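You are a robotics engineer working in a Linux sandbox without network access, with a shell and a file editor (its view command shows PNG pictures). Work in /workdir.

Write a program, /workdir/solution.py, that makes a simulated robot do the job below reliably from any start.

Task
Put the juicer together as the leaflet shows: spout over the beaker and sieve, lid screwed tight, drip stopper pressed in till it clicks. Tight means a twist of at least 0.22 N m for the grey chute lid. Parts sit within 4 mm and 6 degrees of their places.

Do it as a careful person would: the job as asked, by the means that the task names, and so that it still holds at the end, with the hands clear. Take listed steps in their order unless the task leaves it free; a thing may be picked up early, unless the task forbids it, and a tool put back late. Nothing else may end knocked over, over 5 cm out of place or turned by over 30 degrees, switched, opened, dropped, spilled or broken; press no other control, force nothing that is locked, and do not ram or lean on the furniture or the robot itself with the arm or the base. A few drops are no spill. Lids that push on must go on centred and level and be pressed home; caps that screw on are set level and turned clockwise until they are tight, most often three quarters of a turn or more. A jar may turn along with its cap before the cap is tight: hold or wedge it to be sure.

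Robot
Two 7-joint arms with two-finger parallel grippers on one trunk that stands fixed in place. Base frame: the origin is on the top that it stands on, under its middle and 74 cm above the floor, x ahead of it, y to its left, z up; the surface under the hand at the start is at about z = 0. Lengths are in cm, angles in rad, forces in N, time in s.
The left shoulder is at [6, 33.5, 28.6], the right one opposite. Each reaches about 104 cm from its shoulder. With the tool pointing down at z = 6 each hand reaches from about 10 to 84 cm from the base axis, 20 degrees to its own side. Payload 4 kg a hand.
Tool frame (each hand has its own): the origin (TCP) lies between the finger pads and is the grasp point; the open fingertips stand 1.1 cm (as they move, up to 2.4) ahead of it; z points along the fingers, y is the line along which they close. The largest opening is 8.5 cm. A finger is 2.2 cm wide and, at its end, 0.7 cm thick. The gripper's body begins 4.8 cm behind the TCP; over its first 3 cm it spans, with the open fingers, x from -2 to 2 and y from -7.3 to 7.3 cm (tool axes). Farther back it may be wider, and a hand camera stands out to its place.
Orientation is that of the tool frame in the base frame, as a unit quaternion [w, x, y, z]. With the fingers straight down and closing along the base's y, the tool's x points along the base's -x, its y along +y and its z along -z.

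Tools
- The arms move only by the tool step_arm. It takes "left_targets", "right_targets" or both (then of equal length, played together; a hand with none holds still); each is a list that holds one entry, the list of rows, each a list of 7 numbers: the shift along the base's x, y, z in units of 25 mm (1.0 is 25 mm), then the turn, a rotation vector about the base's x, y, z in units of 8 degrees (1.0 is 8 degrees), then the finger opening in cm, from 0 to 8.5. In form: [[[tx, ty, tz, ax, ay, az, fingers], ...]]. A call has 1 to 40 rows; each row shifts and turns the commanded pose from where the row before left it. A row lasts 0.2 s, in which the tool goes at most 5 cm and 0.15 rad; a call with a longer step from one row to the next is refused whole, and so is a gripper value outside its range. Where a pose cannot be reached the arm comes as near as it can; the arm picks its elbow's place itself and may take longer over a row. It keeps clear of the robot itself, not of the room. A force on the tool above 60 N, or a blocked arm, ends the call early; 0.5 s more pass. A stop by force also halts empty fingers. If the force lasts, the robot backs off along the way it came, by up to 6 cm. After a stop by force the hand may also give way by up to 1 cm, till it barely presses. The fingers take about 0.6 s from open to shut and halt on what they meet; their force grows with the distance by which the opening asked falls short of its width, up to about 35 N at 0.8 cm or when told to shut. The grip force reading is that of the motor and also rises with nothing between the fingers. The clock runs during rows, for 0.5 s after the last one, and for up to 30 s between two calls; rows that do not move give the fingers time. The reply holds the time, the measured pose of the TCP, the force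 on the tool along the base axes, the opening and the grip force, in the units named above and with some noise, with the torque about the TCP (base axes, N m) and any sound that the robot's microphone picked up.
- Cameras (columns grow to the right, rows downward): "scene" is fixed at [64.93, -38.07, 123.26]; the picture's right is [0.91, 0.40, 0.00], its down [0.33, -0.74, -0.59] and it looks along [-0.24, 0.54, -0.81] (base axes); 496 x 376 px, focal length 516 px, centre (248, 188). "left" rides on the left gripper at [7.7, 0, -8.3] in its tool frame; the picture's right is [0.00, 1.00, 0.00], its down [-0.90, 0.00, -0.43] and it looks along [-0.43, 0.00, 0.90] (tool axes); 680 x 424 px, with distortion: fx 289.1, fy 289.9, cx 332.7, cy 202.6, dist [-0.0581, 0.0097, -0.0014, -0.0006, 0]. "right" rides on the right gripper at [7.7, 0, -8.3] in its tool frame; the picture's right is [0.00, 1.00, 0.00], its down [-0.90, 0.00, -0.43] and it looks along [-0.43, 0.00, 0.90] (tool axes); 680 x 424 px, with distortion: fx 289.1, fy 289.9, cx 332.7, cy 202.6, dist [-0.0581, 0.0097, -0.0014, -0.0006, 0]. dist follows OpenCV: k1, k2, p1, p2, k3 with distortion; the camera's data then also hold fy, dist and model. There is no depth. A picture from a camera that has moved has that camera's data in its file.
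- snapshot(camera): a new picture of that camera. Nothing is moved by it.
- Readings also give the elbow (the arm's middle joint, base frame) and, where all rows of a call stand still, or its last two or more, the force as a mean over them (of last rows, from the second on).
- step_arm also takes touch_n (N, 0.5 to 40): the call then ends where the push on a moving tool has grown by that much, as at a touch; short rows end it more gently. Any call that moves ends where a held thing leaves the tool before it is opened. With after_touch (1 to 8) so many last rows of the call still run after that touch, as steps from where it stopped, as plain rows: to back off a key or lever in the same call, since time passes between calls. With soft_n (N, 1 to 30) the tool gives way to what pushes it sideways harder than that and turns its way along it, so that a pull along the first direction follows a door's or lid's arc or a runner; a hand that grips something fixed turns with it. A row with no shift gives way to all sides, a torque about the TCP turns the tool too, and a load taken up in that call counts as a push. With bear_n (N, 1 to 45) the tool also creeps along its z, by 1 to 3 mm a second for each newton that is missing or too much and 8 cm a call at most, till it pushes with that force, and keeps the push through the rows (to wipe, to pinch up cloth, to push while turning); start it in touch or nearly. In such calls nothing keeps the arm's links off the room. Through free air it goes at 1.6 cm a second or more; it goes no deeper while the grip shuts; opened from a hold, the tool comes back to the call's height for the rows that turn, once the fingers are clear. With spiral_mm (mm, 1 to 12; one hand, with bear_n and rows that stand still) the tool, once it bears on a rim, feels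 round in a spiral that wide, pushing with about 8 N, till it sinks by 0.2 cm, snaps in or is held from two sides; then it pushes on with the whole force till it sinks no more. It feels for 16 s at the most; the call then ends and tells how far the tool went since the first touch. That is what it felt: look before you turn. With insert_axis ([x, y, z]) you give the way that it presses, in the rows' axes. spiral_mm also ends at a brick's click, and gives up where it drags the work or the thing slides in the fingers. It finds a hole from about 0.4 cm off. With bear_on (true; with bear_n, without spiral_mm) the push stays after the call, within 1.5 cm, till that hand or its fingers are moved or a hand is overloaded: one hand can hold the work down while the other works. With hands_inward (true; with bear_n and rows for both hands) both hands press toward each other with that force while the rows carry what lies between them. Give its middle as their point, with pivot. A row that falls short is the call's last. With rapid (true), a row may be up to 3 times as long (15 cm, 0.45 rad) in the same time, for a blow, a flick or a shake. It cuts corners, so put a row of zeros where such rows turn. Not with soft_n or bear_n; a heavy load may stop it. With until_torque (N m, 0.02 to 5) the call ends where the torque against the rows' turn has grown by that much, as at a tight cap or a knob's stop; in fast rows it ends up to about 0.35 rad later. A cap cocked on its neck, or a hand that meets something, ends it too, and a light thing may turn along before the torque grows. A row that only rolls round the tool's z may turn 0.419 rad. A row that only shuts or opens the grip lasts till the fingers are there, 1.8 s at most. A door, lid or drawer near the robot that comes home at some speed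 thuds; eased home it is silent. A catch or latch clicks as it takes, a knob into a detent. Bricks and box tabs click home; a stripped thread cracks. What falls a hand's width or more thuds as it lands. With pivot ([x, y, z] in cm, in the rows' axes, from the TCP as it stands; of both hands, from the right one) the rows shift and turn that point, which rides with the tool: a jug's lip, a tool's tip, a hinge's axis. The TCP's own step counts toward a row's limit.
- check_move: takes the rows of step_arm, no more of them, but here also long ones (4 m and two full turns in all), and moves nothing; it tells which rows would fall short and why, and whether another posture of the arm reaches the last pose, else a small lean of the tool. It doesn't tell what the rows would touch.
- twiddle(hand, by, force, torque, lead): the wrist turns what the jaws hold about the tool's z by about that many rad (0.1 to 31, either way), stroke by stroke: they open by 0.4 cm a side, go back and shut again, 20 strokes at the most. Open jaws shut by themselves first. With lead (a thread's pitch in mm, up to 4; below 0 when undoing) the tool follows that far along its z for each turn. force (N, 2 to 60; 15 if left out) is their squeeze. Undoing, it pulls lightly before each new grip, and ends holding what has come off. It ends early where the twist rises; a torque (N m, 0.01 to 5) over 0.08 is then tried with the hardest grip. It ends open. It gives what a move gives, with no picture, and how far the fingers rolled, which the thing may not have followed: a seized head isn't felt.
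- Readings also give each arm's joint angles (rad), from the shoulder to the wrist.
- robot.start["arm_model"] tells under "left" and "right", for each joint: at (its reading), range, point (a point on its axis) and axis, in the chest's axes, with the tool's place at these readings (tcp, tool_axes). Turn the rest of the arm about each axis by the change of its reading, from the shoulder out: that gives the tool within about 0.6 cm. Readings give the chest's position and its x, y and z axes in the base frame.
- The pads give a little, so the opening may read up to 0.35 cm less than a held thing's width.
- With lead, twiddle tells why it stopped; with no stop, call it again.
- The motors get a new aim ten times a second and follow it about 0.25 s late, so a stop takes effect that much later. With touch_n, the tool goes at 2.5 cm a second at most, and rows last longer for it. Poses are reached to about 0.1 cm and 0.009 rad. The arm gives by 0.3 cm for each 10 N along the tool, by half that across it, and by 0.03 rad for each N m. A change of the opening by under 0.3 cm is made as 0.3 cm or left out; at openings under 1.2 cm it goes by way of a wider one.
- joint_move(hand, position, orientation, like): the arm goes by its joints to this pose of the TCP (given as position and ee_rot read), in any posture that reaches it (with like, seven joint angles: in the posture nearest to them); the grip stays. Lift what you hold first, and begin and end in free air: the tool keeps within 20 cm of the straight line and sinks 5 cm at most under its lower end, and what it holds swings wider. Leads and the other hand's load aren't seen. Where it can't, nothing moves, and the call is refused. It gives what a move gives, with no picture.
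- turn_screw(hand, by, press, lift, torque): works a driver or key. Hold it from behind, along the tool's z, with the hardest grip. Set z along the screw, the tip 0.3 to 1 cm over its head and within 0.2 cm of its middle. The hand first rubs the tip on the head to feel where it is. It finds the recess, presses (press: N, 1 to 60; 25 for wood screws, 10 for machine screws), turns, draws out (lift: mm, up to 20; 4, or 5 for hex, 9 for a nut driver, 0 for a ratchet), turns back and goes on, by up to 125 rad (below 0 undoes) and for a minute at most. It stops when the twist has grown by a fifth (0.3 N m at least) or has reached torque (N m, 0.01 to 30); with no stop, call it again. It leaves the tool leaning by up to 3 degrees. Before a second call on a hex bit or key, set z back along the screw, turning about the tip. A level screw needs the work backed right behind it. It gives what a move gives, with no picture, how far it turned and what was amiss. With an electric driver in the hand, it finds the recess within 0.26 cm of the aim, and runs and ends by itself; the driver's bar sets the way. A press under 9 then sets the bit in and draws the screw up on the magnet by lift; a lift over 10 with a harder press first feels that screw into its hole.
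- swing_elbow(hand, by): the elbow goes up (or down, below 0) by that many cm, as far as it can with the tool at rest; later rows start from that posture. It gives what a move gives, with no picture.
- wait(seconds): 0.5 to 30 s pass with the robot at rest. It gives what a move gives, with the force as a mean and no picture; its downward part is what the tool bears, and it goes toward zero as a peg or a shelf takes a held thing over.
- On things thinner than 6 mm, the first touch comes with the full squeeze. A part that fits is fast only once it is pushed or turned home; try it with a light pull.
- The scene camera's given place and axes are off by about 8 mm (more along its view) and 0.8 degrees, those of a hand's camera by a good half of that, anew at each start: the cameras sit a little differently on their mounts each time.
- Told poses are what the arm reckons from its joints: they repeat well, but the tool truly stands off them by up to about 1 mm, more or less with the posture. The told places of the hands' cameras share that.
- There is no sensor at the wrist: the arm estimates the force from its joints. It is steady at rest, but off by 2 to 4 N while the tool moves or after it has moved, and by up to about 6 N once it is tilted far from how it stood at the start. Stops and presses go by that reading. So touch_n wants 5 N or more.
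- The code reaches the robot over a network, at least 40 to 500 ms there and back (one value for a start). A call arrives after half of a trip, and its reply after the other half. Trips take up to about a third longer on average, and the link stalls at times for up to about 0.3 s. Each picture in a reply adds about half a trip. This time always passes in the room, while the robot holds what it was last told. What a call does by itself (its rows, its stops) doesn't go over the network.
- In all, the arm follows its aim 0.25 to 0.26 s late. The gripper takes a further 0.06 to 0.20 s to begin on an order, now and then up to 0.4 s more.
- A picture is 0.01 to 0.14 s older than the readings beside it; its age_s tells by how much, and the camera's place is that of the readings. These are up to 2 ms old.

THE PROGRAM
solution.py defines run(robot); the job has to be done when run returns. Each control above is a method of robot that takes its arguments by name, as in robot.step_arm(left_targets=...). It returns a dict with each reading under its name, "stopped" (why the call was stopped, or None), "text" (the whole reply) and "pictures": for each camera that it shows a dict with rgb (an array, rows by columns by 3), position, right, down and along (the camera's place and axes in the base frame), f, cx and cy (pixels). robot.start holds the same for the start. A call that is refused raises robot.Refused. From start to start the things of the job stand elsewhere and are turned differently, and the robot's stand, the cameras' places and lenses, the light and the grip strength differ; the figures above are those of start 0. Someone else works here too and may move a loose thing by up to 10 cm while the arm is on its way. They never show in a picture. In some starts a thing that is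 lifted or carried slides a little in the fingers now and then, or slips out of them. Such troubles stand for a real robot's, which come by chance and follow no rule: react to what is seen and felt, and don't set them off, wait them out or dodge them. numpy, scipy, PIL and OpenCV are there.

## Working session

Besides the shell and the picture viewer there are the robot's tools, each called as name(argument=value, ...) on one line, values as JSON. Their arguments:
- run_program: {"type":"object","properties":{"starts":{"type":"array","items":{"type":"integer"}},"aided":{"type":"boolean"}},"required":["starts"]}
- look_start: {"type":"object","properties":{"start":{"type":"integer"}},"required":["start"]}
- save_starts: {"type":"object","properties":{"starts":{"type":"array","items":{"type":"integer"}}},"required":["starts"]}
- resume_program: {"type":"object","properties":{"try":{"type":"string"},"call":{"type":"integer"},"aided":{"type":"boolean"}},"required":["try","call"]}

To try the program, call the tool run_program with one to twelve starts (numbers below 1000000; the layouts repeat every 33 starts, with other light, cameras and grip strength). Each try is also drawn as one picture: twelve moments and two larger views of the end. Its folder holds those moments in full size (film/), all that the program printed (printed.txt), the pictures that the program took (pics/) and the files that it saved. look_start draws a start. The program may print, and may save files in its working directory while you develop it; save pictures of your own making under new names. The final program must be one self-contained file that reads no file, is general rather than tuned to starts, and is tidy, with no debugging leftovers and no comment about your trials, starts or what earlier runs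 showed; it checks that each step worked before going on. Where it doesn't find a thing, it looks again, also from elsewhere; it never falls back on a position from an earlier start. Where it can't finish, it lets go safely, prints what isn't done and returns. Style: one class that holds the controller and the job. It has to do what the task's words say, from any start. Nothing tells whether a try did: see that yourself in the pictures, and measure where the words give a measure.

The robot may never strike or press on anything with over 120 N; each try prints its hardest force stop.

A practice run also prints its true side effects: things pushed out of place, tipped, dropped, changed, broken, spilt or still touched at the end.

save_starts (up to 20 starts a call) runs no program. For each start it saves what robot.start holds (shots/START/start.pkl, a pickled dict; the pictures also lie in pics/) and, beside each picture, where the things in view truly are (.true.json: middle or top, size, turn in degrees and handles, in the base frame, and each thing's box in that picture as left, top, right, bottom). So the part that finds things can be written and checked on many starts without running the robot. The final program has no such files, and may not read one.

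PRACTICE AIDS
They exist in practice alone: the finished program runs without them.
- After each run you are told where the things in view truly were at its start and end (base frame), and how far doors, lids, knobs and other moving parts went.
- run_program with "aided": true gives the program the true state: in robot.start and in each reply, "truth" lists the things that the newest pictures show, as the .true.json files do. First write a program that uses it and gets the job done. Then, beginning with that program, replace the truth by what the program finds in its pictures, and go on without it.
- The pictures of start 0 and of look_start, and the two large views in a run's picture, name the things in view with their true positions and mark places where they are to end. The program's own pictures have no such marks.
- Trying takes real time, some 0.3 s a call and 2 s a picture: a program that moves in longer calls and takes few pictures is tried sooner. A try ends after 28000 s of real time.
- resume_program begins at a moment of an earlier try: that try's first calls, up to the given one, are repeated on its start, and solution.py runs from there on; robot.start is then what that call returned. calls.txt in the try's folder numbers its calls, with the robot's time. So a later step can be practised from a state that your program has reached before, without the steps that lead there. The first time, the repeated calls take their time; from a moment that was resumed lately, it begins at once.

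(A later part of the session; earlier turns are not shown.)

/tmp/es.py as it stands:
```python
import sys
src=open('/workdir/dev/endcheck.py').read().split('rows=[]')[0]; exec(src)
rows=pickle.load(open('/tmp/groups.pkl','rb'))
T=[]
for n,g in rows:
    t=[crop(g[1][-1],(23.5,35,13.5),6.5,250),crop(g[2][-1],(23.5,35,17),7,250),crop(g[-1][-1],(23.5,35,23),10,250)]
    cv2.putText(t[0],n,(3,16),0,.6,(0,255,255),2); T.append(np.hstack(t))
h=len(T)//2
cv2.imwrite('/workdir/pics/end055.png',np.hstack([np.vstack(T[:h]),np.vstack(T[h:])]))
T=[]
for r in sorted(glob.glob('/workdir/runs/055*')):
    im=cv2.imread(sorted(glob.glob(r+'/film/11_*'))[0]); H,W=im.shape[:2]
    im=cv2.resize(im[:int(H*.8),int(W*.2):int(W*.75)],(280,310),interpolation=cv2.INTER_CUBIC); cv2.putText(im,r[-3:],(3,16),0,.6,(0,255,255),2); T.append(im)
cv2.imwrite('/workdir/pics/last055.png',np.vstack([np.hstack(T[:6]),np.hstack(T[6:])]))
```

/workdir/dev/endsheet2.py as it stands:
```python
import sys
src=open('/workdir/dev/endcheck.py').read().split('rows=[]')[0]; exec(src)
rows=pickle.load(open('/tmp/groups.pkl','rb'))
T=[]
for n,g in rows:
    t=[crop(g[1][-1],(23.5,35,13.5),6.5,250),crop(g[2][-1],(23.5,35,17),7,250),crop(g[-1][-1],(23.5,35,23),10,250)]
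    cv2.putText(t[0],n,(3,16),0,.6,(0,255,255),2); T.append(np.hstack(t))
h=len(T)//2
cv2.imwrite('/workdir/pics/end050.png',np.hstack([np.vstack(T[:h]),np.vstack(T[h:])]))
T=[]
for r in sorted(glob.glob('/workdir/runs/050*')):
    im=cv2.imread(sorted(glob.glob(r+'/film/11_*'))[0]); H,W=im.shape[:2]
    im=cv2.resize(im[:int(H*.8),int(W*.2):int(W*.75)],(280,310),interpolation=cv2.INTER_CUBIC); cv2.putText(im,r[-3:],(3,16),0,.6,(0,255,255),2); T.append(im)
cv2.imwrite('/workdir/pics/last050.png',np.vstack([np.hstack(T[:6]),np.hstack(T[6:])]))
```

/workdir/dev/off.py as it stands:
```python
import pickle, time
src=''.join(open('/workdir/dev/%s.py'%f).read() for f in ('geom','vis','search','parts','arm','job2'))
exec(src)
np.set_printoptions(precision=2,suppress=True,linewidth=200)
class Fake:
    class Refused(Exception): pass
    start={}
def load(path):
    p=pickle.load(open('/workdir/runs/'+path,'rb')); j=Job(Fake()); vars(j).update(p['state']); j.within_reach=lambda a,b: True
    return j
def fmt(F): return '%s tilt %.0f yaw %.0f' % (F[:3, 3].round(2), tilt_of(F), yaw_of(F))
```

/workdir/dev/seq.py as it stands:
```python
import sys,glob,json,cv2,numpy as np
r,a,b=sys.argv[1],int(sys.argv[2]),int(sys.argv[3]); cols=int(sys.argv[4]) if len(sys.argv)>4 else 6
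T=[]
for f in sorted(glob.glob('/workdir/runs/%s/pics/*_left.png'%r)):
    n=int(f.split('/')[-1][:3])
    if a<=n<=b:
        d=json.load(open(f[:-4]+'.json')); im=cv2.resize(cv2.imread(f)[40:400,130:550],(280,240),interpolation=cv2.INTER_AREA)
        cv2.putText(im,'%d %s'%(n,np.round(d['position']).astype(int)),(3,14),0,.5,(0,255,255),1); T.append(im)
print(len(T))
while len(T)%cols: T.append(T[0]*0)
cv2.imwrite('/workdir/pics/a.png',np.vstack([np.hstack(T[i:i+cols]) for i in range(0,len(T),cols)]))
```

View /workdir/pics/a.png

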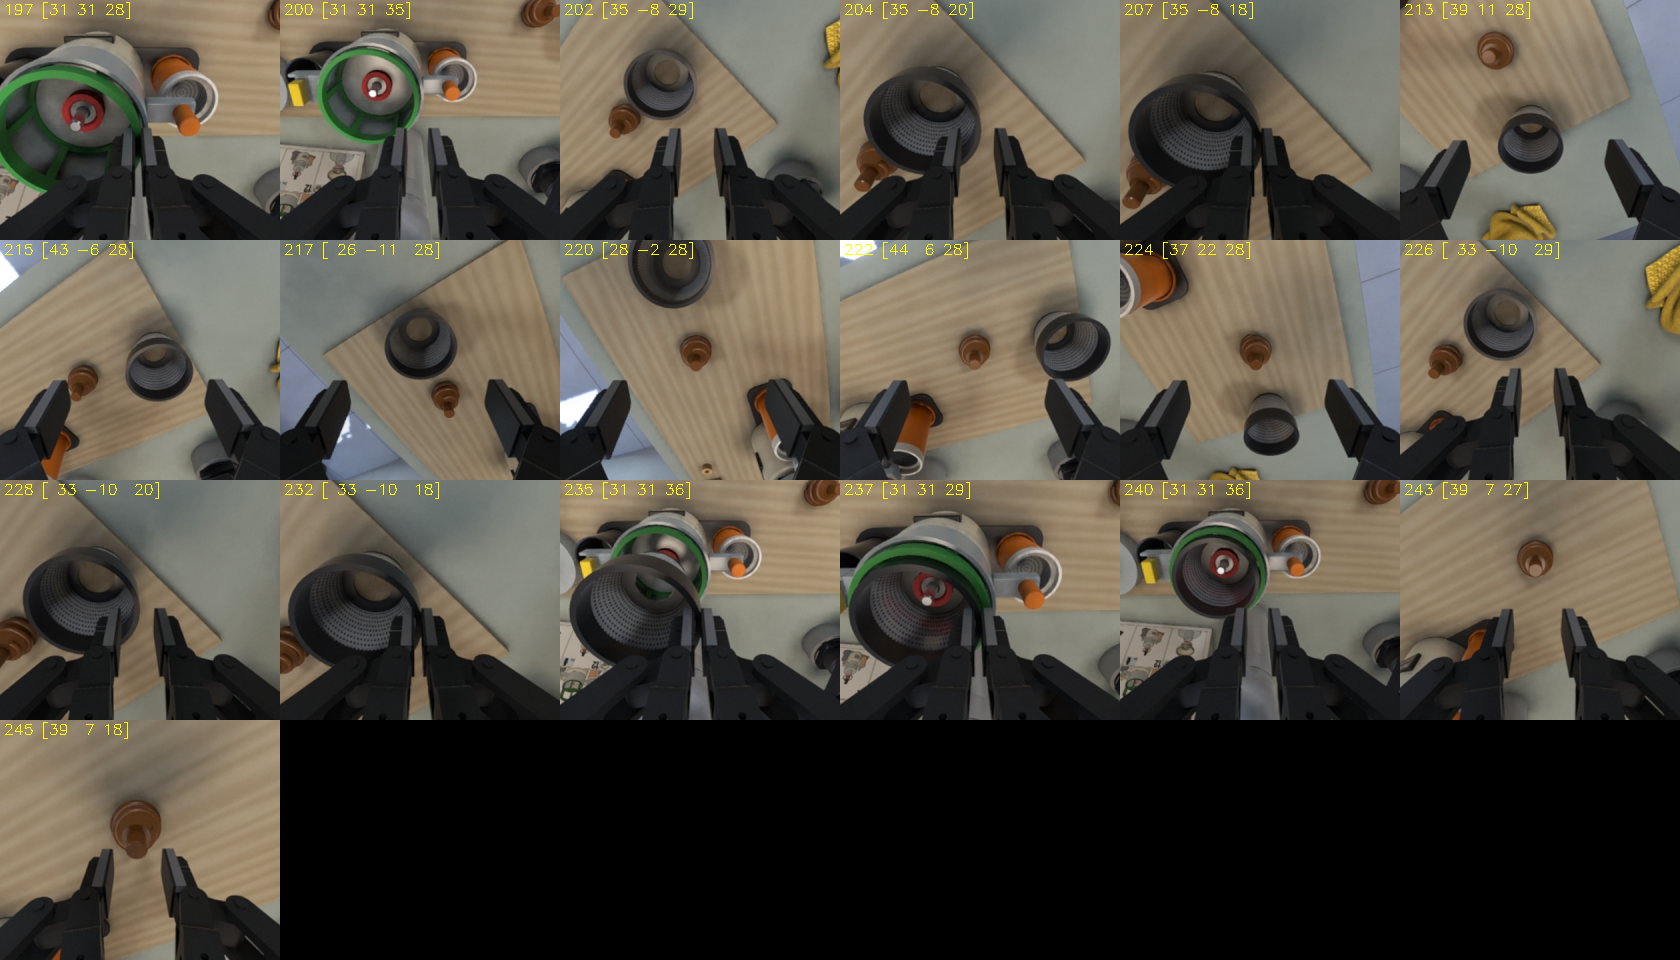

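run_program(starts=[235,236,237,238,239,240,241,242,243,244,245,246])

```text
start 235: the program ran to its end; ended at 504 s after 247 calls; force stops 0; side effects: none; picture: runs/056_start235/film.png
truly, at the start (base frame, cm): orange beaker middle [41.0, 17.5, 5.1], turned 90.0 degrees; black pulp cup middle [41.7, 51.7, 5.1], turned 90.0 degrees; white sieve middle [41.0, 26.5, 2.4], turned 90.0 degrees; grey juicing bowl middle [20.0, 6.6, 3.9], turned 90.0 degrees; red seal middle [41.0, 33.5, 1.6], turned 90.0 degrees; green wiper ring middle [33.0, 70.5, 3.9], turned 90.0 degrees; strainer basket middle [32.5, 0.5, 4.4], turned 90.0 degrees; brown auger middle [32.5, 10.5, 3.8], turned 90.0 degrees; cream hopper middle [33.9, 58.3, 3.0], turned 90.0 degrees; black pusher middle [21.5, 69.5, 5.3], turned 90.0 degrees; yellow pulp gate middle [41.0, 45.3, 2.7], turned 90.0 degrees; grey chute lid middle [20.7, 57.8, 4.9], turned 90.0 degrees; orange drip stopper middle [41.0, 39.5, 2.4], turned 90.0 degrees; juicer base middle [23.5, 35.0, 8.2], turned 90.0 degrees; juicer board middle [29.5, 35.0, 1.1], turned 90.0 degrees
truly, at the end (base frame, cm): orange beaker middle [23.6, 25.2, 5.7], turned 45.0 degrees; black pulp cup middle [23.5, 45.0, 5.7], turned 105.0 degrees; white sieve middle [23.5, 25.2, 9.6], turned -15.0 degrees; grey juicing bowl middle [23.5, 35.1, 13.9], turned 91.0 degrees; cream hopper middle [23.6, 35.1, 25.0], turned 45.0 degrees; black pusher middle [23.6, 35.1, 24.3], turned 44.0 degrees; yellow pulp gate middle [23.4, 43.2, 14.3], turned 91.0 degrees; grey chute lid middle [23.5, 35.0, 20.1], turned 46.0 degrees; orange drip stopper middle [23.6, 26.4, 14.6], turned -1.0 degrees; juicer base middle [23.5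, 35.0, 8.2], turned 90.0 degrees; juicer board middle [29.5, 35.0, 1.1], turned 90.0 degrees
base: in place
cup: in place
beaker: in place
sieve: in place
bowl: in place
gate: in place
stopper: in place
seal: in place
wiper: in place
basket: in place
auger: in place
lid: in place
hopper: in place
pusher: in place
The juicer is put together.

start 236: the program ran to its end; ended at 519 s after 244 calls; force stops 0; side effects: none; picture: runs/056_start236/film.png
truly, at the start (base frame, cm): orange beaker middle [41.0, 17.5, 5.1], turned 90.0 degrees; black pulp cup middle [41.7, 51.7, 5.1], turned 90.0 degrees; white sieve middle [41.0, 26.5, 2.4], turned 90.0 degrees; grey juicing bowl middle [20.0, 6.6, 3.9], turned 90.0 degrees; red seal middle [41.0, 33.5, 1.6], turned 90.0 degrees; green wiper ring middle [33.0, 70.5, 3.9], turned 90.0 degrees; strainer basket middle [32.5, 0.5, 4.4], turned 90.0 degrees; brown auger middle [32.5, 10.5, 3.8], turned 90.0 degrees; cream hopper middle [33.9, 58.3, 3.0], turned 90.0 degrees; black pusher middle [21.5, 69.5, 5.3], turned 90.0 degrees; yellow pulp gate middle [41.0, 45.3, 2.7], turned 90.0 degrees; grey chute lid middle [20.7, 57.8, 4.9], turned 90.0 degrees; orange drip stopper middle [41.0, 39.5, 2.4], turned 90.0 degrees; juicer base middle [23.5, 35.0, 8.2], turned 90.0 degrees; juicer board middle [29.5, 35.0, 1.1], turned 90.0 degrees
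truly, at the end (base frame, cm): orange beaker middle [23.5, 25.1, 5.7], turned 45.0 degrees; black pulp cup middle [23.5, 45.0, 5.7], turned 105.0 degrees; white sieve middle [23.5, 25.1, 9.6], turned -15.0 degrees; grey juicing bowl middle [23.6, 35.1, 13.9], turned 91.0 degrees; cream hopper middle [23.7, 35.0, 25.0], turned 45.0 degrees; black pusher middle [23.7, 35.0, 24.3], turned 45.0 degrees; yellow pulp gate middle [23.4, 43.2, 14.3], turned 91.0 degrees; grey chute lid middle [23.6, 35.0, 20.1], turned 47.0 degrees; orange drip stopper middle [23.7, 26.4, 14.6], turned -6.0 degrees; juicer base middle [23.6, 35.0, 8.2], turned 90.0 degrees; juicer board middle [29.5, 35.0, 1.1], turned 90.0 degrees
base: in place
cup: in place
beaker: in place
sieve: in place
bowl: in place
gate: in place
stopper: in place
seal: in place
wiper: in place
basket: in place
auger: in place
lid: in place
hopper: in place
pusher: in place
The juicer is put together.

start 237: the program ran to its end; ended at 602 s after 262 calls; force stops 0; side effects: none; picture: runs/056_start237/film.png
truly, at the start (base frame, cm): orange beaker middle [41.0, 17.5, 5.1], turned 90.0 degrees; black pulp cup middle [41.7, 51.7, 5.1], turned 90.0 degrees; white sieve middle [41.0, 26.5, 2.4], turned 90.0 degrees; grey juicing bowl middle [20.0, 6.6, 3.9], turned 90.0 degrees; red seal middle [41.0, 33.5, 1.6], turned 90.0 degrees; green wiper ring middle [33.0, 70.5, 3.9], turned 90.0 degrees; strainer basket middle [32.5, 0.5, 4.4], turned 90.0 degrees; brown auger middle [32.5, 10.5, 3.8], turned 90.0 degrees; cream hopper middle [33.9, 58.3, 3.0], turned 90.0 degrees; black pusher middle [21.5, 69.5, 5.3], turned 90.0 degrees; yellow pulp gate middle [41.0, 45.3, 2.7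], turned 90.0 degrees; grey chute lid middle [20.7, 57.8, 4.9], turned 90.0 degrees; orange drip stopper middle [41.0, 39.5, 2.4], turned 90.0 degrees; juicer base middle [23.5, 35.0, 8.2], turned 90.0 degrees; juicer board middle [29.5, 35.0, 1.1], turned 90.0 degrees
truly, at the end (base frame, cm): orange beaker middle [23.5, 25.2, 5.7], turned 46.0 degrees; black pulp cup middle [23.5, 44.8, 5.7], turned 105.0 degrees; white sieve middle [23.5, 25.2, 9.6], turned -15.0 degrees; grey juicing bowl middle [23.5, 35.1, 13.9], turned 90.0 degrees; cream hopper middle [23.6, 35.0, 25.0], turned 44.0 degrees; black pusher middle [23.6, 35.0, 24.3], turned 45.0 degrees; yellow pulp gate middle [23.4, 43.3, 14.3], turned 90.0 degrees; grey chute lid middle [23.5, 35.0, 20.1], turned 45.0 degrees; orange drip stopper middle [23.6, 26.4, 14.6], turned -7.0 degrees; juicer base middle [23.5, 35.0, 8.2], turned 90.0 degrees; juicer board middle [29.5, 35.0, 1.1], turned 90.0 degrees
base: in place
cup: in place
beaker: it is no longer where it was
beaker: in place
sieve: in place
bowl: in place
gate: in place
stopper: in place
seal: in place
wiper: in place
basket: in place
auger: in place
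lid: in place
hopper: in place
pusher: in place
The juicer is put together.

start 238: the program ran to its end; ended at 561 s after 246 calls; force stops 0; side effects: none; picture: runs/056_start238/film.png
truly, at the start (base frame, cm): orange beaker middle [41.0, 17.5, 5.1], turned 90.0 degrees; black pulp cup middle [41.7, 51.7, 5.1], turned 90.0 degrees; white sieve middle [41.0, 26.5, 2.4], turned 90.0 degrees; grey juicing bowl middle [20.0, 6.6, 3.9], turned 90.0 degrees; red seal middle [41.0, 33.5, 1.6], turned 90.0 degrees; green wiper ring middle [33.0, 70.5, 3.9], turned 90.0 degrees; strainer basket middle [32.5, 0.5, 4.4], turned 90.0 degrees; brown auger middle [32.5, 10.5, 3.8], turned 90.0 degrees; cream hopper middle [33.9, 58.3, 3.0], turned 90.0 degrees; black pusher middle [21.5, 69.5, 5.3], turned 90.0 degrees; yellow pulp gate middle [41.0, 45.3, 2.7], turned 90.0 degrees; grey chute lid middle [20.7, 57.8, 4.9], turned 90.0 degrees; orange drip stopper middle [41.0, 39.5, 2.4], turned 90.0 degrees; juicer base middle [23.5, 35.0, 8.2], turned 90.0 degrees; juicer board middle [29.5, 35.0, 1.1], turned 90.0 degrees
truly, at the end (base frame, cm): orange beaker middle [23.5, 25.1, 5.7], turned 45.0 degrees; black pulp cup middle [23.5, 45.0, 5.7], turned 105.0 degrees; white sieve middle [23.6, 25.2, 9.6], turned -15.0 degrees; grey juicing bowl middle [23.5, 35.1, 13.9], turned 92.0 degrees; cream hopper middle [23.6, 35.0, 25.0], turned 46.0 degrees; black pusher middle [23.6, 35.1, 24.3], turned 45.0 degrees; yellow pulp gate middle [23.3, 43.3, 14.3], turned 92.0 degrees; grey chute lid middle [23.5, 35.0, 20.1], turned 48.0 degrees; orange drip stopper middle [23.8, 26.4, 14.6], turned 0.0 degrees; juicer base middle [23.5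, 35.0, 8.2], turned 90.0 degrees; juicer board middle [29.5, 35.0, 1.1], turned 90.0 degrees; juicer leaflet middle [-0.7, 60.6, 13.3], turned 94.0 degrees
base: in place
cup: in place
beaker: in place
sieve: in place
bowl: in place
gate: in place
stopper: in place
seal: in place
wiper: in place
basket: in place
auger: in place
lid: in place
hopper: in place
pusher: in place
The juicer is put together.

start 239: the program ran to its end; ended at 576 s after 266 calls; force stops 0; side effects: none; picture: runs/056_start239/film.png
truly, at the start (base frame, cm): orange beaker middle [41.0, 17.5, 5.1], turned 90.0 degrees; black pulp cup middle [41.7, 51.7, 5.1], turned 90.0 degrees; white sieve middle [41.0, 26.5, 2.4], turned 90.0 degrees; grey juicing bowl middle [20.0, 6.6, 3.9], turned 90.0 degrees; red seal middle [41.0, 33.5, 1.6], turned 90.0 degrees; green wiper ring middle [33.0, 70.5, 3.9], turned 90.0 degrees; strainer basket middle [32.5, 0.5, 4.4], turned 90.0 degrees; brown auger middle [32.5, 10.5, 3.8], turned 90.0 degrees; cream hopper middle [33.9, 58.3, 3.0], turned 90.0 degrees; black pusher middle [21.5, 69.5, 5.3], turned 90.0 degrees; yellow pulp gate middle [41.0, 45.3, 2.7], turned 90.0 degrees; grey chute lid middle [20.7, 57.8, 4.9], turned 90.0 degrees; orange drip stopper middle [41.0, 39.5, 2.4], turned 90.0 degrees; juicer base middle [23.5, 35.0, 8.2], turned 90.0 degrees
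truly, at the end (base frame, cm): orange beaker middle [23.5, 25.1, 5.7], turned 46.0 degrees; black pulp cup middle [23.6, 45.0, 5.7], turned 105.0 degrees; white sieve middle [23.5, 25.2, 9.6], turned -15.0 degrees; grey juicing bowl middle [23.5, 35.1, 13.9], turned 91.0 degrees; cream hopper middle [23.6, 34.9, 25.0], turned 41.0 degrees; black pusher middle [23.6, 35.0, 24.3], turned 45.0 degrees; yellow pulp gate middle [23.3, 43.3, 14.3], turned 92.0 degrees; grey chute lid middle [23.6, 35.0, 20.1], turned 44.0 degrees; orange drip stopper middle [23.8, 26.4, 14.6], turned -4.0 degrees; juicer base middle [23.5, 35.0, 8.2], turned 90.0 degrees; juicer board middle [29.5, 35.0, 1.1], turned 90.0 degrees
base: in place
cup: in place
beaker: in place
sieve: in place
bowl: in place
gate: in place
stopper: in place
seal: in place
wiper: in place
basket: in place
auger: it slipped out of the fingers
auger: in place
lid: in place
hopper: in place
pusher: in place
The juicer is put together.

start 240: the program ran to its end; ended at 523 s after 252 calls; force stops 0; side effects: none; picture: runs/056_start240/film.png
truly, at the start (base frame, cm): orange beaker middle [41.0, 17.5, 5.1], turned 90.0 degrees; black pulp cup middle [41.7, 51.7, 5.1], turned 90.0 degrees; white sieve middle [41.0, 26.5, 2.4], turned 90.0 degrees; grey juicing bowl middle [20.0, 6.6, 3.9], turned 90.0 degrees; red seal middle [41.0, 33.5, 1.6], turned 90.0 degrees; green wiper ring middle [33.0, 70.5, 3.9], turned 90.0 degrees; strainer basket middle [32.5, 0.5, 4.4], turned 90.0 degrees; brown auger middle [32.5, 10.5, 3.8], turned 90.0 degrees; cream hopper middle [33.9, 58.3, 3.0], turned 90.0 degrees; black pusher middle [21.5, 69.5, 5.3], turned 90.0 degrees; yellow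 pulp gate middle [41.0, 45.3, 2.7], turned 90.0 degrees; grey chute lid middle [20.7, 57.8, 4.9], turned 90.0 degrees; orange drip stopper middle [41.0, 39.5, 2.4], turned 90.0 degrees; juicer base middle [23.5, 35.0, 8.2], turned 90.0 degrees; juicer board middle [29.5, 35.0, 1.1], turned 90.0 degrees
truly, at the end (base frame, cm): orange beaker middle [23.5, 25.1, 5.7], turned 45.0 degrees; black pulp cup middle [23.5, 44.9, 5.7], turned 105.0 degrees; white sieve middle [23.5, 25.2, 9.6], turned -15.0 degrees; grey juicing bowl middle [23.5, 35.1, 13.9], turned 91.0 degrees; cream hopper middle [23.6, 35.0, 25.0], turned 46.0 degrees; black pusher middle [23.6, 35.0, 24.3], turned 46.0 degrees; yellow pulp gate middle [23.3, 43.3, 14.3], turned 91.0 degrees; grey chute lid middle [23.5, 35.0, 20.1], turned 49.0 degrees; orange drip stopper middle [23.8, 26.4, 14.6], turned 5.0 degrees; juicer base middle [23.5, 35.0, 8.2], turned 90.0 degrees; juicer board middle [29.5, 35.0, 1.1], turned 90.0 degrees
base: in place
cup: in place
beaker: in place
sieve: in place
bowl: in place
gate: in place
stopper: in place
seal: in place
wiper: in place
basket: in place
auger: in place
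lid: in place
hopper: in place
pusher: in place
The juicer is put together.

start 241: the program ran to its end; ended at 512 s after 249 calls; force stops 0; side effects: none; picture: runs/056_start241/film.png
truly, at the start (base frame, cm): orange beaker middle [41.0, 17.5, 5.1], turned 90.0 degrees; black pulp cup middle [41.7, 51.7, 5.1], turned 90.0 degrees; white sieve middle [41.0, 26.5, 2.4], turned 90.0 degrees; grey juicing bowl middle [20.0, 6.6, 3.9], turned 90.0 degrees; red seal middle [41.0, 33.5, 1.6], turned 90.0 degrees; green wiper ring middle [33.0, 70.5, 3.9], turned 90.0 degrees; strainer basket middle [32.5, 0.5, 4.4], turned 90.0 degrees; brown auger middle [32.5, 10.5, 3.8], turned 90.0 degrees; cream hopper middle [33.9, 58.3, 3.0], turned 90.0 degrees; black pusher middle [21.5, 69.5, 5.3], turned 90.0 degrees; yellow pulp gate middle [41.0, 45.3, 2.7], turned 90.0 degrees; grey chute lid middle [20.7, 57.8, 4.9], turned 90.0 degrees; orange drip stopper middle [41.0, 39.5, 2.4], turned 90.0 degrees; juicer base middle [23.5, 35.0, 8.2], turned 90.0 degrees; juicer board middle [29.5, 35.0, 1.1], turned 90.0 degrees
truly, at the end (base frame, cm): orange beaker middle [23.5, 25.1, 5.7], turned 45.0 degrees; black pulp cup middle [23.5, 45.0, 5.7], turned 106.0 degrees; white sieve middle [23.6, 25.1, 9.6], turned -15.0 degrees; grey juicing bowl middle [23.5, 35.1, 13.9], turned 91.0 degrees; cream hopper middle [23.6, 35.0, 25.0], turned 46.0 degrees; black pusher middle [23.6, 35.1, 24.3], turned 46.0 degrees; yellow pulp gate middle [23.3, 43.3, 14.3], turned 92.0 degrees; grey chute lid middle [23.5, 35.0, 20.1], turned 47.0 degrees; orange drip stopper middle [23.7, 26.4, 14.6], turned 7.0 degrees; juicer base middle [23.5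, 35.0, 8.2], turned 90.0 degrees; juicer board middle [29.5, 35.0, 1.1], turned 90.0 degrees
base: in place
cup: in place
beaker: in place
sieve: in place
bowl: in place
gate: in place
stopper: in place
seal: in place
wiper: in place
basket: in place
auger: in place
lid: in place
hopper: in place
pusher: in place
The juicer is put together.

start 242: the program ran to its end; ended at 481 s after 249 calls; force stops 0; side effects: none; picture: runs/056_start242/film.png
truly, at the start (base frame, cm): orange beaker middle [41.0, 17.5, 5.1], turned 90.0 degrees; black pulp cup middle [41.7, 51.7, 5.1], turned 90.0 degrees; white sieve middle [41.0, 26.5, 2.4], turned 90.0 degrees; grey juicing bowl middle [20.0, 6.6, 3.9], turned 90.0 degrees; red seal middle [41.0, 33.5, 1.6], turned 90.0 degrees; green wiper ring middle [33.0, 70.5, 3.9], turned 90.0 degrees; strainer basket middle [32.5, 0.5, 4.4], turned 90.0 degrees; brown auger middle [32.5, 10.5, 3.8], turned 90.0 degrees; cream hopper middle [33.9, 58.3, 3.0], turned 90.0 degrees; black pusher middle [21.5, 69.5, 5.3], turned 90.0 degrees; yellow pulp gate middle [41.0, 45.3, 2.7], turned 90.0 degrees; grey chute lid middle [20.7, 57.8, 4.9], turned 90.0 degrees; orange drip stopper middle [41.0, 39.5, 2.4], turned 90.0 degrees; juicer base middle [23.5, 35.0, 8.2], turned 90.0 degrees; juicer board middle [29.5, 35.0, 1.1], turned 90.0 degrees
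truly, at the end (base frame, cm): orange beaker middle [23.6, 25.1, 5.7], turned 46.0 degrees; black pulp cup middle [23.4, 44.9, 5.7], turned 106.0 degrees; white sieve middle [23.5, 25.2, 9.6], turned -14.0 degrees; grey juicing bowl middle [23.5, 35.1, 13.9], turned 91.0 degrees; cream hopper middle [23.5, 35.0, 25.0], turned 45.0 degrees; black pusher middle [23.6, 35.0, 24.3], turned 46.0 degrees; yellow pulp gate middle [23.4, 43.3, 14.3], turned 90.0 degrees; grey chute lid middle [23.5, 35.0, 20.1], turned 46.0 degrees; orange drip stopper middle [23.6, 26.4, 14.6], turned -8.0 degrees; juicer base middle [23.5, 35.0, 8.2], turned 90.0 degrees; juicer board middle [29.5, 35.0, 1.1], turned 90.0 degrees
base: in place
cup: in place
beaker: in place
sieve: in place
bowl: in place
gate: in place
stopper: in place
seal: in place
wiper: in place
basket: in place
auger: in place
lid: in place
hopper: in place
pusher: in place
The juicer is put together.

start 243: the program ran to its end; ended at 476 s after 259 calls; force stops 0; side effects: none; picture: runs/056_start243/film.png
truly, at the start (base frame, cm): orange beaker middle [41.0, 17.5, 5.1], turned 90.0 degrees; black pulp cup middle [41.7, 51.7, 5.1], turned 90.0 degrees; white sieve middle [41.0, 26.5, 2.4], turned 90.0 degrees; grey juicing bowl middle [20.0, 6.6, 3.9], turned 90.0 degrees; red seal middle [41.0, 33.5, 1.6], turned 90.0 degrees; green wiper ring middle [33.0, 70.5, 3.9], turned 90.0 degrees; strainer basket middle [32.5, 0.5, 4.4], turned 90.0 degrees; brown auger middle [32.5, 10.5, 3.8], turned 90.0 degrees; cream hopper middle [33.9, 58.3, 3.0], turned 90.0 degrees; black pusher middle [21.5, 69.5, 5.3], turned 90.0 degrees; yellow pulp gate middle [41.0, 45.3, 2.7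], turned 90.0 degrees; grey chute lid middle [20.7, 57.8, 4.9], turned 90.0 degrees; orange drip stopper middle [41.0, 39.5, 2.4], turned 90.0 degrees; juicer base middle [23.5, 35.0, 8.2], turned 90.0 degrees; juicer board middle [29.5, 35.0, 1.1], turned 90.0 degrees
truly, at the end (base frame, cm): orange beaker middle [23.5, 25.1, 5.7], turned 45.0 degrees; black pulp cup middle [23.5, 44.9, 5.7], turned 105.0 degrees; white sieve middle [23.6, 25.1, 9.6], turned 29.0 degrees; grey juicing bowl middle [23.5, 35.1, 13.9], turned 91.0 degrees; cream hopper middle [23.5, 35.0, 25.0], turned 45.0 degrees; black pusher middle [23.6, 35.1, 24.3], turned 45.0 degrees; yellow pulp gate middle [23.3, 43.2, 14.3], turned 91.0 degrees; grey chute lid middle [23.5, 35.0, 20.1], turned 46.0 degrees; orange drip stopper middle [23.7, 26.4, 14.6], turned 3.0 degrees; juicer base middle [23.5, 35.0, 8.2], turned 90.0 degrees; juicer board middle [29.5, 35.0, 1.1], turned 90.0 degrees
base: in place
cup: in place
beaker: in place
sieve: it is no longer where it was
sieve: in place
bowl: in place
gate: in place
stopper: in place
seal: in place
wiper: in place
basket: in place
auger: in place
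lid: in place
hopper: in place
pusher: in place
The juicer is put together.

start 244: the program ran to its end; ended at 573 s after 250 calls; force stops 0; side effects: none; picture: runs/056_start244/film.png
truly, at the start (base frame, cm): orange beaker middle [41.0, 17.5, 5.1], turned 90.0 degrees; black pulp cup middle [41.7, 51.7, 5.1], turned 90.0 degrees; white sieve middle [41.0, 26.5, 2.4], turned 90.0 degrees; grey juicing bowl middle [20.0, 6.6, 3.9], turned 90.0 degrees; red seal middle [41.0, 33.5, 1.6], turned 90.0 degrees; green wiper ring middle [33.0, 70.5, 3.9], turned 90.0 degrees; strainer basket middle [32.5, 0.5, 4.4], turned 90.0 degrees; brown auger middle [32.5, 10.5, 3.8], turned 90.0 degrees; cream hopper middle [33.9, 58.3, 3.0], turned 90.0 degrees; black pusher middle [21.5, 69.5, 5.3], turned 90.0 degrees; yellow pulp gate middle [41.0, 45.3, 2.7], turned 90.0 degrees; grey chute lid middle [20.7, 57.8, 4.9], turned 90.0 degrees; orange drip stopper middle [41.0, 39.5, 2.4], turned 90.0 degrees; juicer base middle [23.5, 35.0, 8.2], turned 90.0 degrees; juicer board middle [29.5, 35.0, 1.1], turned 90.0 degrees
truly, at the end (base frame, cm): orange beaker middle [23.6, 25.1, 5.7], turned 46.0 degrees; black pulp cup middle [23.5, 45.0, 5.7], turned 105.0 degrees; white sieve middle [23.6, 25.2, 9.6], turned -15.0 degrees; grey juicing bowl middle [23.5, 35.2, 13.9], turned 91.0 degrees; cream hopper middle [23.5, 35.0, 25.0], turned 45.0 degrees; black pusher middle [23.6, 35.0, 24.3], turned 45.0 degrees; yellow pulp gate middle [23.3, 43.3, 14.3], turned 91.0 degrees; grey chute lid middle [23.5, 35.1, 20.1], turned 46.0 degrees; orange drip stopper middle [23.6, 26.5, 14.6], turned 3.0 degrees; juicer base middle [23.5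, 35.0, 8.2], turned 90.0 degrees; juicer board middle [29.5, 35.0, 1.1], turned 90.0 degrees
base: in place
cup: in place
beaker: in place
sieve: in place
bowl: in place
gate: in place
stopper: in place
seal: in place
wiper: in place
basket: in place
auger: in place
lid: in place
hopper: in place
pusher: in place
The juicer is put together.

start 245: the program ran to its end; ended at 515 s after 255 calls; force stops 0; side effects: none; picture: runs/056_start245/film.png
truly, at the start (base frame, cm): orange beaker middle [41.0, 17.5, 5.1], turned 90.0 degrees; black pulp cup middle [41.7, 51.7, 5.1], turned 90.0 degrees; white sieve middle [41.0, 26.5, 2.4], turned 90.0 degrees; grey juicing bowl middle [20.0, 6.6, 3.9], turned 90.0 degrees; red seal middle [41.0, 33.5, 1.6], turned 90.0 degrees; green wiper ring middle [33.0, 70.5, 3.9], turned 90.0 degrees; strainer basket middle [32.5, 0.5, 4.4], turned 90.0 degrees; brown auger middle [32.5, 10.5, 3.8], turned 90.0 degrees; cream hopper middle [33.9, 58.3, 3.0], turned 90.0 degrees; black pusher middle [21.5, 69.5, 5.3], turned 90.0 degrees; yellow pulp gate middle [41.0, 45.3, 2.7], turned 90.0 degrees; grey chute lid middle [20.7, 57.8, 4.9], turned 90.0 degrees; orange drip stopper middle [41.0, 39.5, 2.4], turned 90.0 degrees; juicer base middle [23.5, 35.0, 8.2], turned 90.0 degrees; juicer board middle [29.5, 35.0, 1.1], turned 90.0 degrees
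truly, at the end (base frame, cm): orange beaker middle [23.6, 25.1, 5.7], turned 46.0 degrees; black pulp cup middle [23.4, 45.0, 5.7], turned 105.0 degrees; white sieve middle [23.6, 25.1, 9.6], turned 46.0 degrees; grey juicing bowl middle [23.5, 35.1, 13.9], turned 91.0 degrees; cream hopper middle [23.6, 35.0, 25.0], turned 45.0 degrees; black pusher middle [23.6, 35.0, 24.3], turned 41.0 degrees; yellow pulp gate middle [23.4, 43.2, 14.3], turned 91.0 degrees; grey chute lid middle [23.5, 35.0, 20.1], turned 45.0 degrees; orange drip stopper middle [23.7, 26.4, 14.6], turned 3.0 degrees; juicer base middle [23.5, 35.0, 8.2], turned 90.0 degrees; juicer board middle [29.5, 35.0, 1.1], turned 90.0 degrees
base: in place
cup: in place
beaker: in place
sieve: it is no longer where it was
sieve: in place
bowl: in place
gate: in place
stopper: in place
seal: in place
wiper: in place
basket: in place
auger: in place
lid: in place
hopper: in place
pusher: in place
The juicer is put together.

start 246: the program ran to its end; ended at 558 s after 250 calls; force stops 0; side effects: none; picture: runs/056_start246/film.png
truly, at the start (base frame, cm): orange beaker middle [41.0, 17.5, 5.1], turned 90.0 degrees; black pulp cup middle [41.7, 51.7, 5.1], turned 90.0 degrees; white sieve middle [41.0, 26.5, 2.4], turned 90.0 degrees; grey juicing bowl middle [20.0, 6.6, 3.9], turned 90.0 degrees; red seal middle [41.0, 33.5, 1.6], turned 90.0 degrees; green wiper ring middle [33.0, 70.5, 3.9], turned 90.0 degrees; strainer basket middle [32.5, 0.5, 4.4], turned 90.0 degrees; brown auger middle [32.5, 10.5, 3.8], turned 90.0 degrees; cream hopper middle [33.9, 58.3, 3.0], turned 90.0 degrees; black pusher middle [21.5, 69.5, 5.3], turned 90.0 degrees; yellow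 pulp gate middle [41.0, 45.3, 2.7], turned 90.0 degrees; grey chute lid middle [20.7, 57.8, 4.9], turned 90.0 degrees; orange drip stopper middle [41.0, 39.5, 2.4], turned 90.0 degrees; juicer base middle [23.5, 35.0, 8.2], turned 90.0 degrees; juicer board middle [29.5, 35.0, 1.1], turned 90.0 degrees
truly, at the end (base frame, cm): orange beaker middle [23.6, 25.1, 5.7], turned 45.0 degrees; black pulp cup middle [23.5, 45.1, 5.7], turned 105.0 degrees; white sieve middle [23.6, 25.1, 9.6], turned -15.0 degrees; grey juicing bowl middle [23.6, 35.1, 13.9], turned 91.0 degrees; cream hopper middle [23.7, 35.1, 25.0], turned 48.0 degrees; black pusher middle [23.6, 35.1, 24.3], turned 47.0 degrees; yellow pulp gate middle [23.3, 43.3, 14.3], turned 91.0 degrees; grey chute lid middle [23.6, 35.0, 20.1], turned 47.0 degrees; orange drip stopper middle [23.8, 26.4, 14.6], turned 1.0 degrees; juicer base middle [23.6, 35.0, 8.2], turned 90.0 degrees; juicer board middle [29.5, 35.0, 1.1], turned 90.0 degrees
base: in place
cup: in place
beaker: in place
sieve: in place
bowl: in place
gate: in place
stopper: in place
seal: in place
wiper: in place
basket: in place
auger: in place
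lid: in place
hopper: in place
pusher: in place
The juicer is put together.
```

```bash
cd /workdir && python3 dev/endcheck.py 056 && sed 's/050/056/g' dev/endsheet2.py > /tmp/es.py && python3 /tmp/es.py; python3 dev/seq.py 056_start239 215 256 6; cmp solution.py runs/056_start239/solution.py && echo same
```

```text
235 [1, 5, 3, 4, 3] ['025', '175', '225', '247', '279']
236 [1, 5, 3, 4, 3] ['022', '174', '223', '246', '278']
237 [1, 5, 3, 4, 3] ['026', '192', '242', '264', '296']
238 [1, 5, 3, 4, 3] ['022', '177', '226', '248', '280']
239 [1, 5, 4, 4, 3] ['026', '177', '246', '268', '300']
240 [1, 5, 4, 4, 3] ['027', '177', '229', '252', '284']
241 [1, 5, 3, 4, 3] ['025', '178', '227', '250', '282']
242 [1, 5, 3, 4, 3] ['025', '176', '227', '249', '281']
243 [1, 5, 3, 4, 3] ['025', '188', '236', '259', '291']
244 [1, 5, 4, 4, 3] ['026', '178', '230', '252', '284']
245 [1, 5, 3, 4, 3] ['022', '185', '234', '256', '288']
246 [1, 5, 4, 4, 3] ['025', '174', '228', '252', '284']
14
same
```

View /workdir/pics/end056.png

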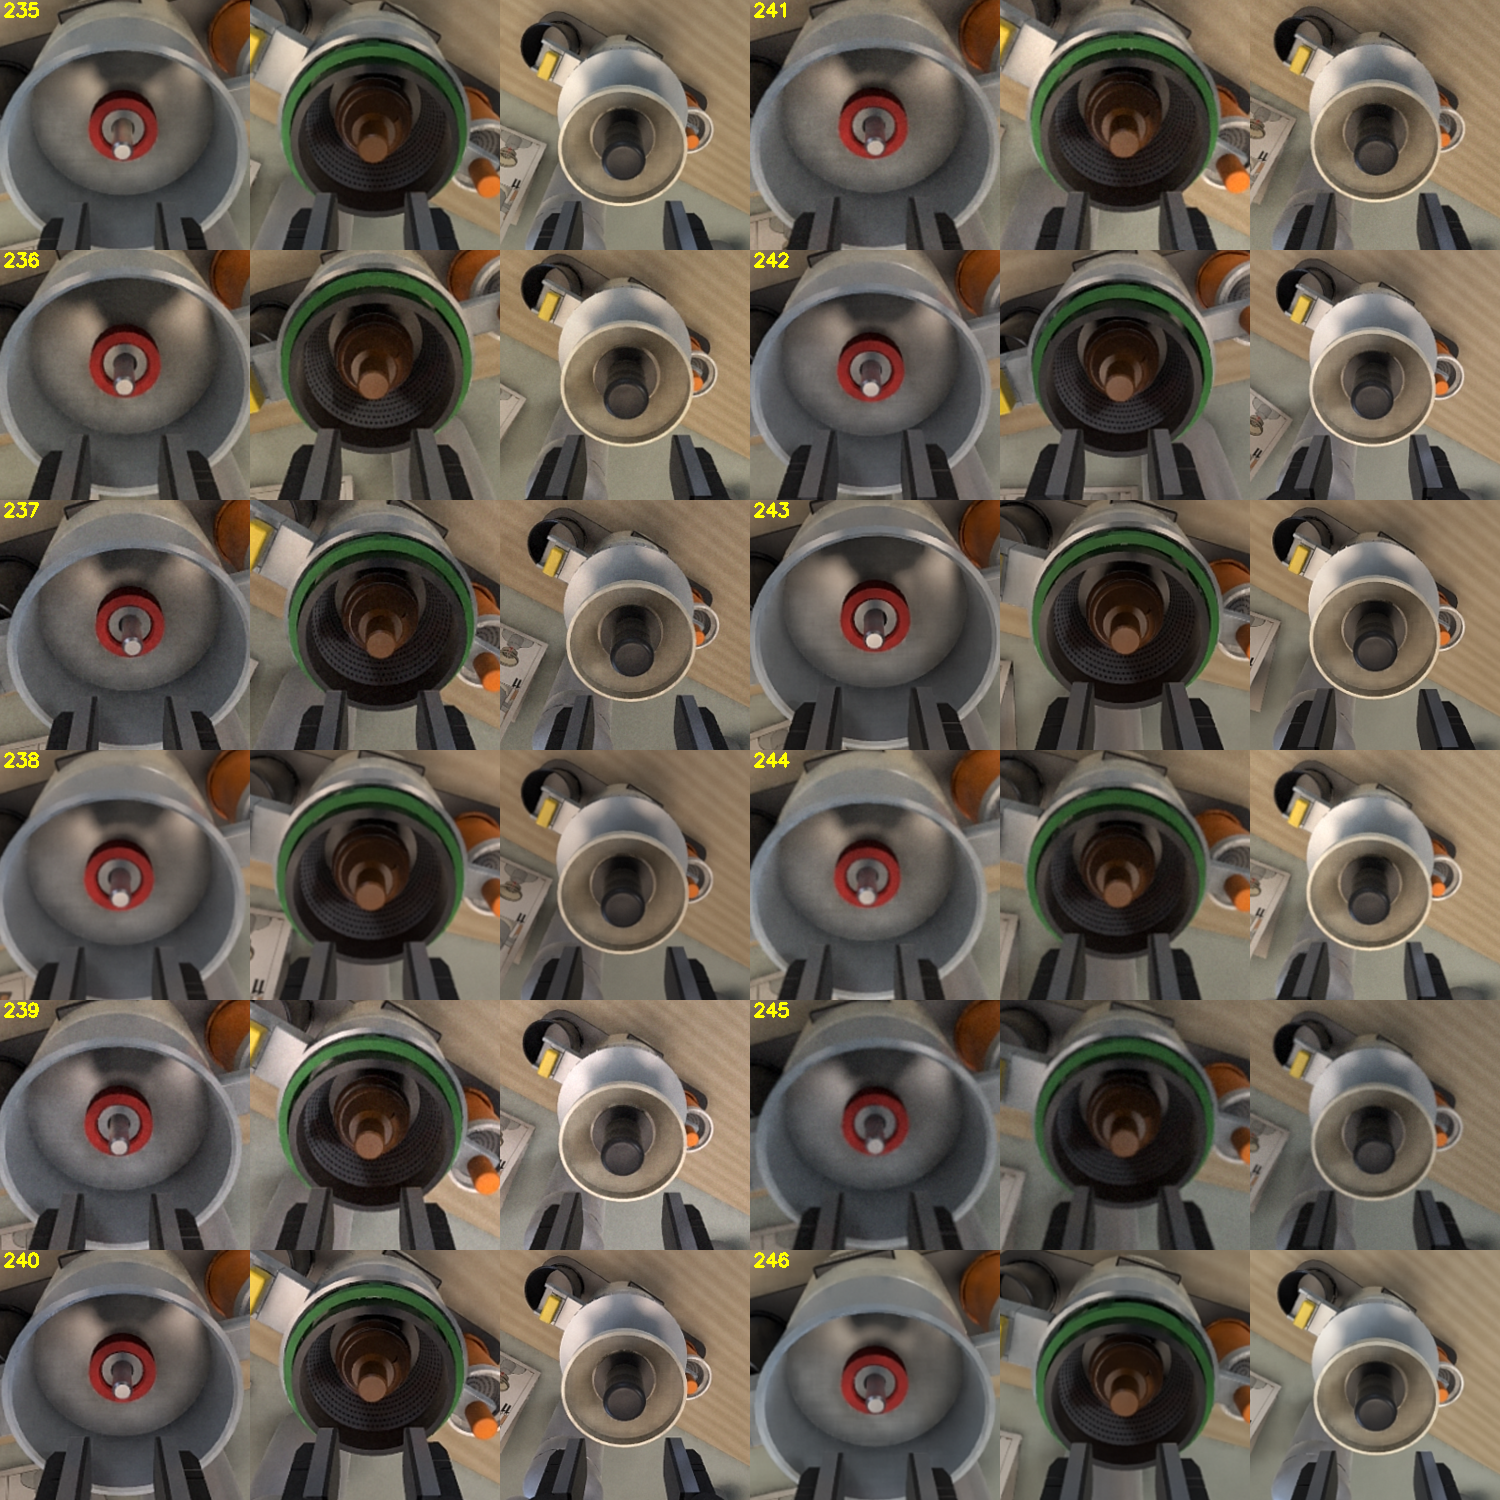

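View /workdir/pics/last056.png

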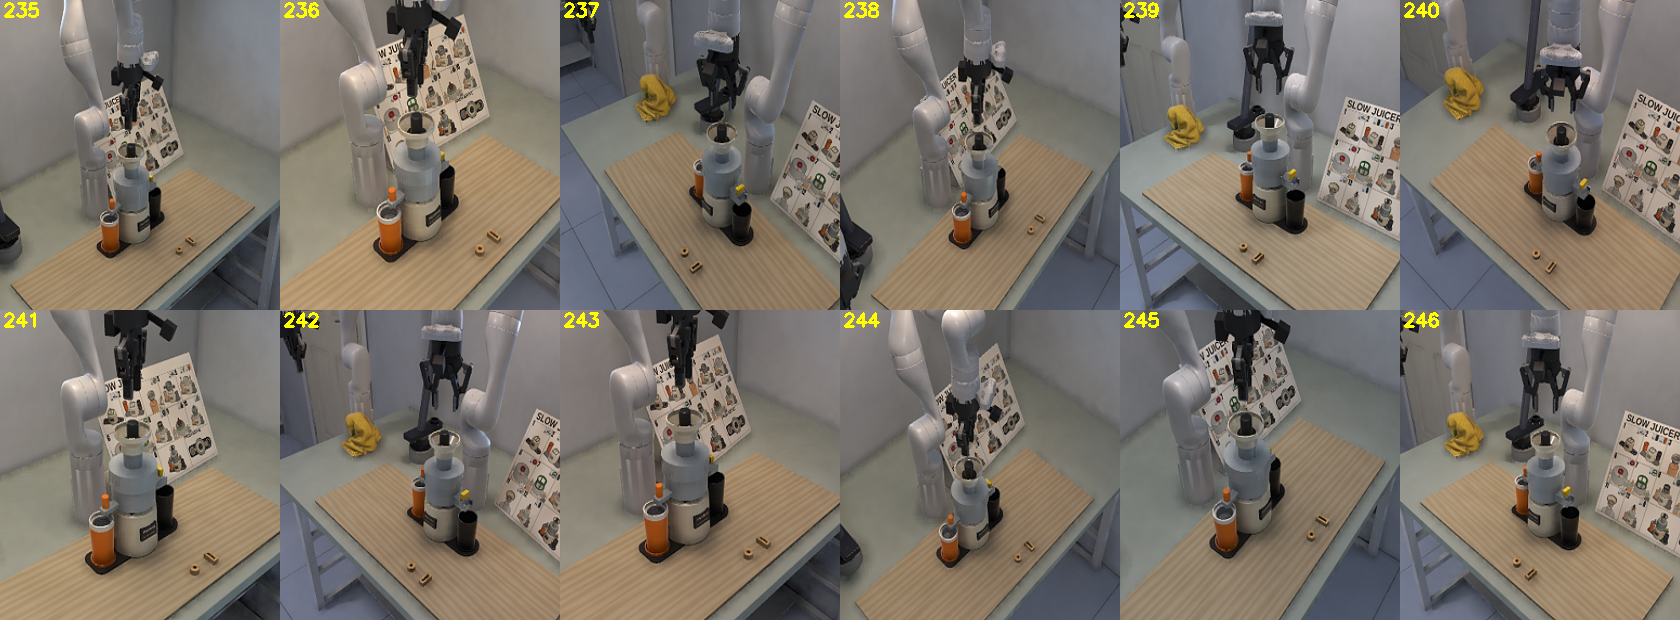

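View /workdir/pics/a.png

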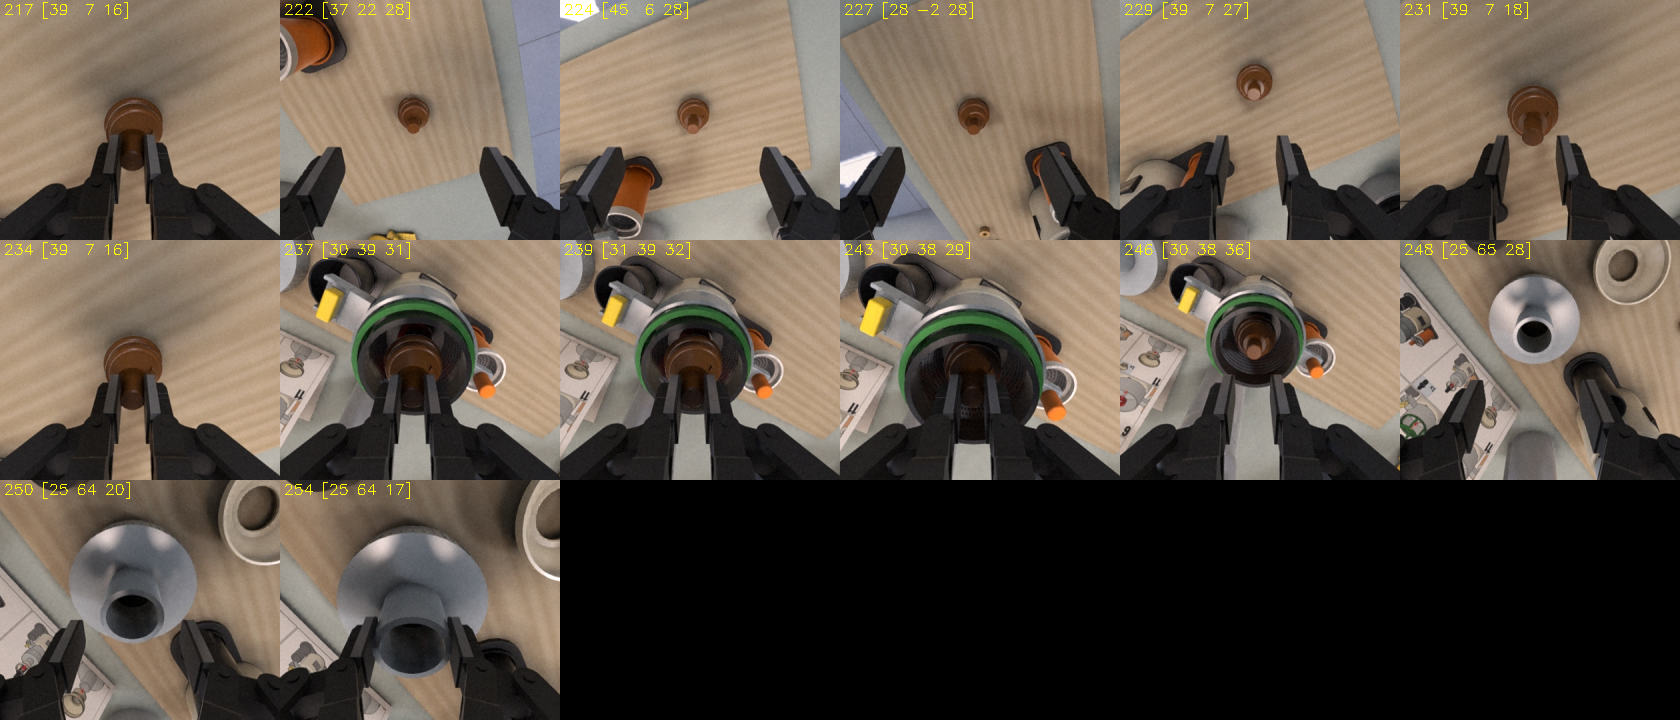

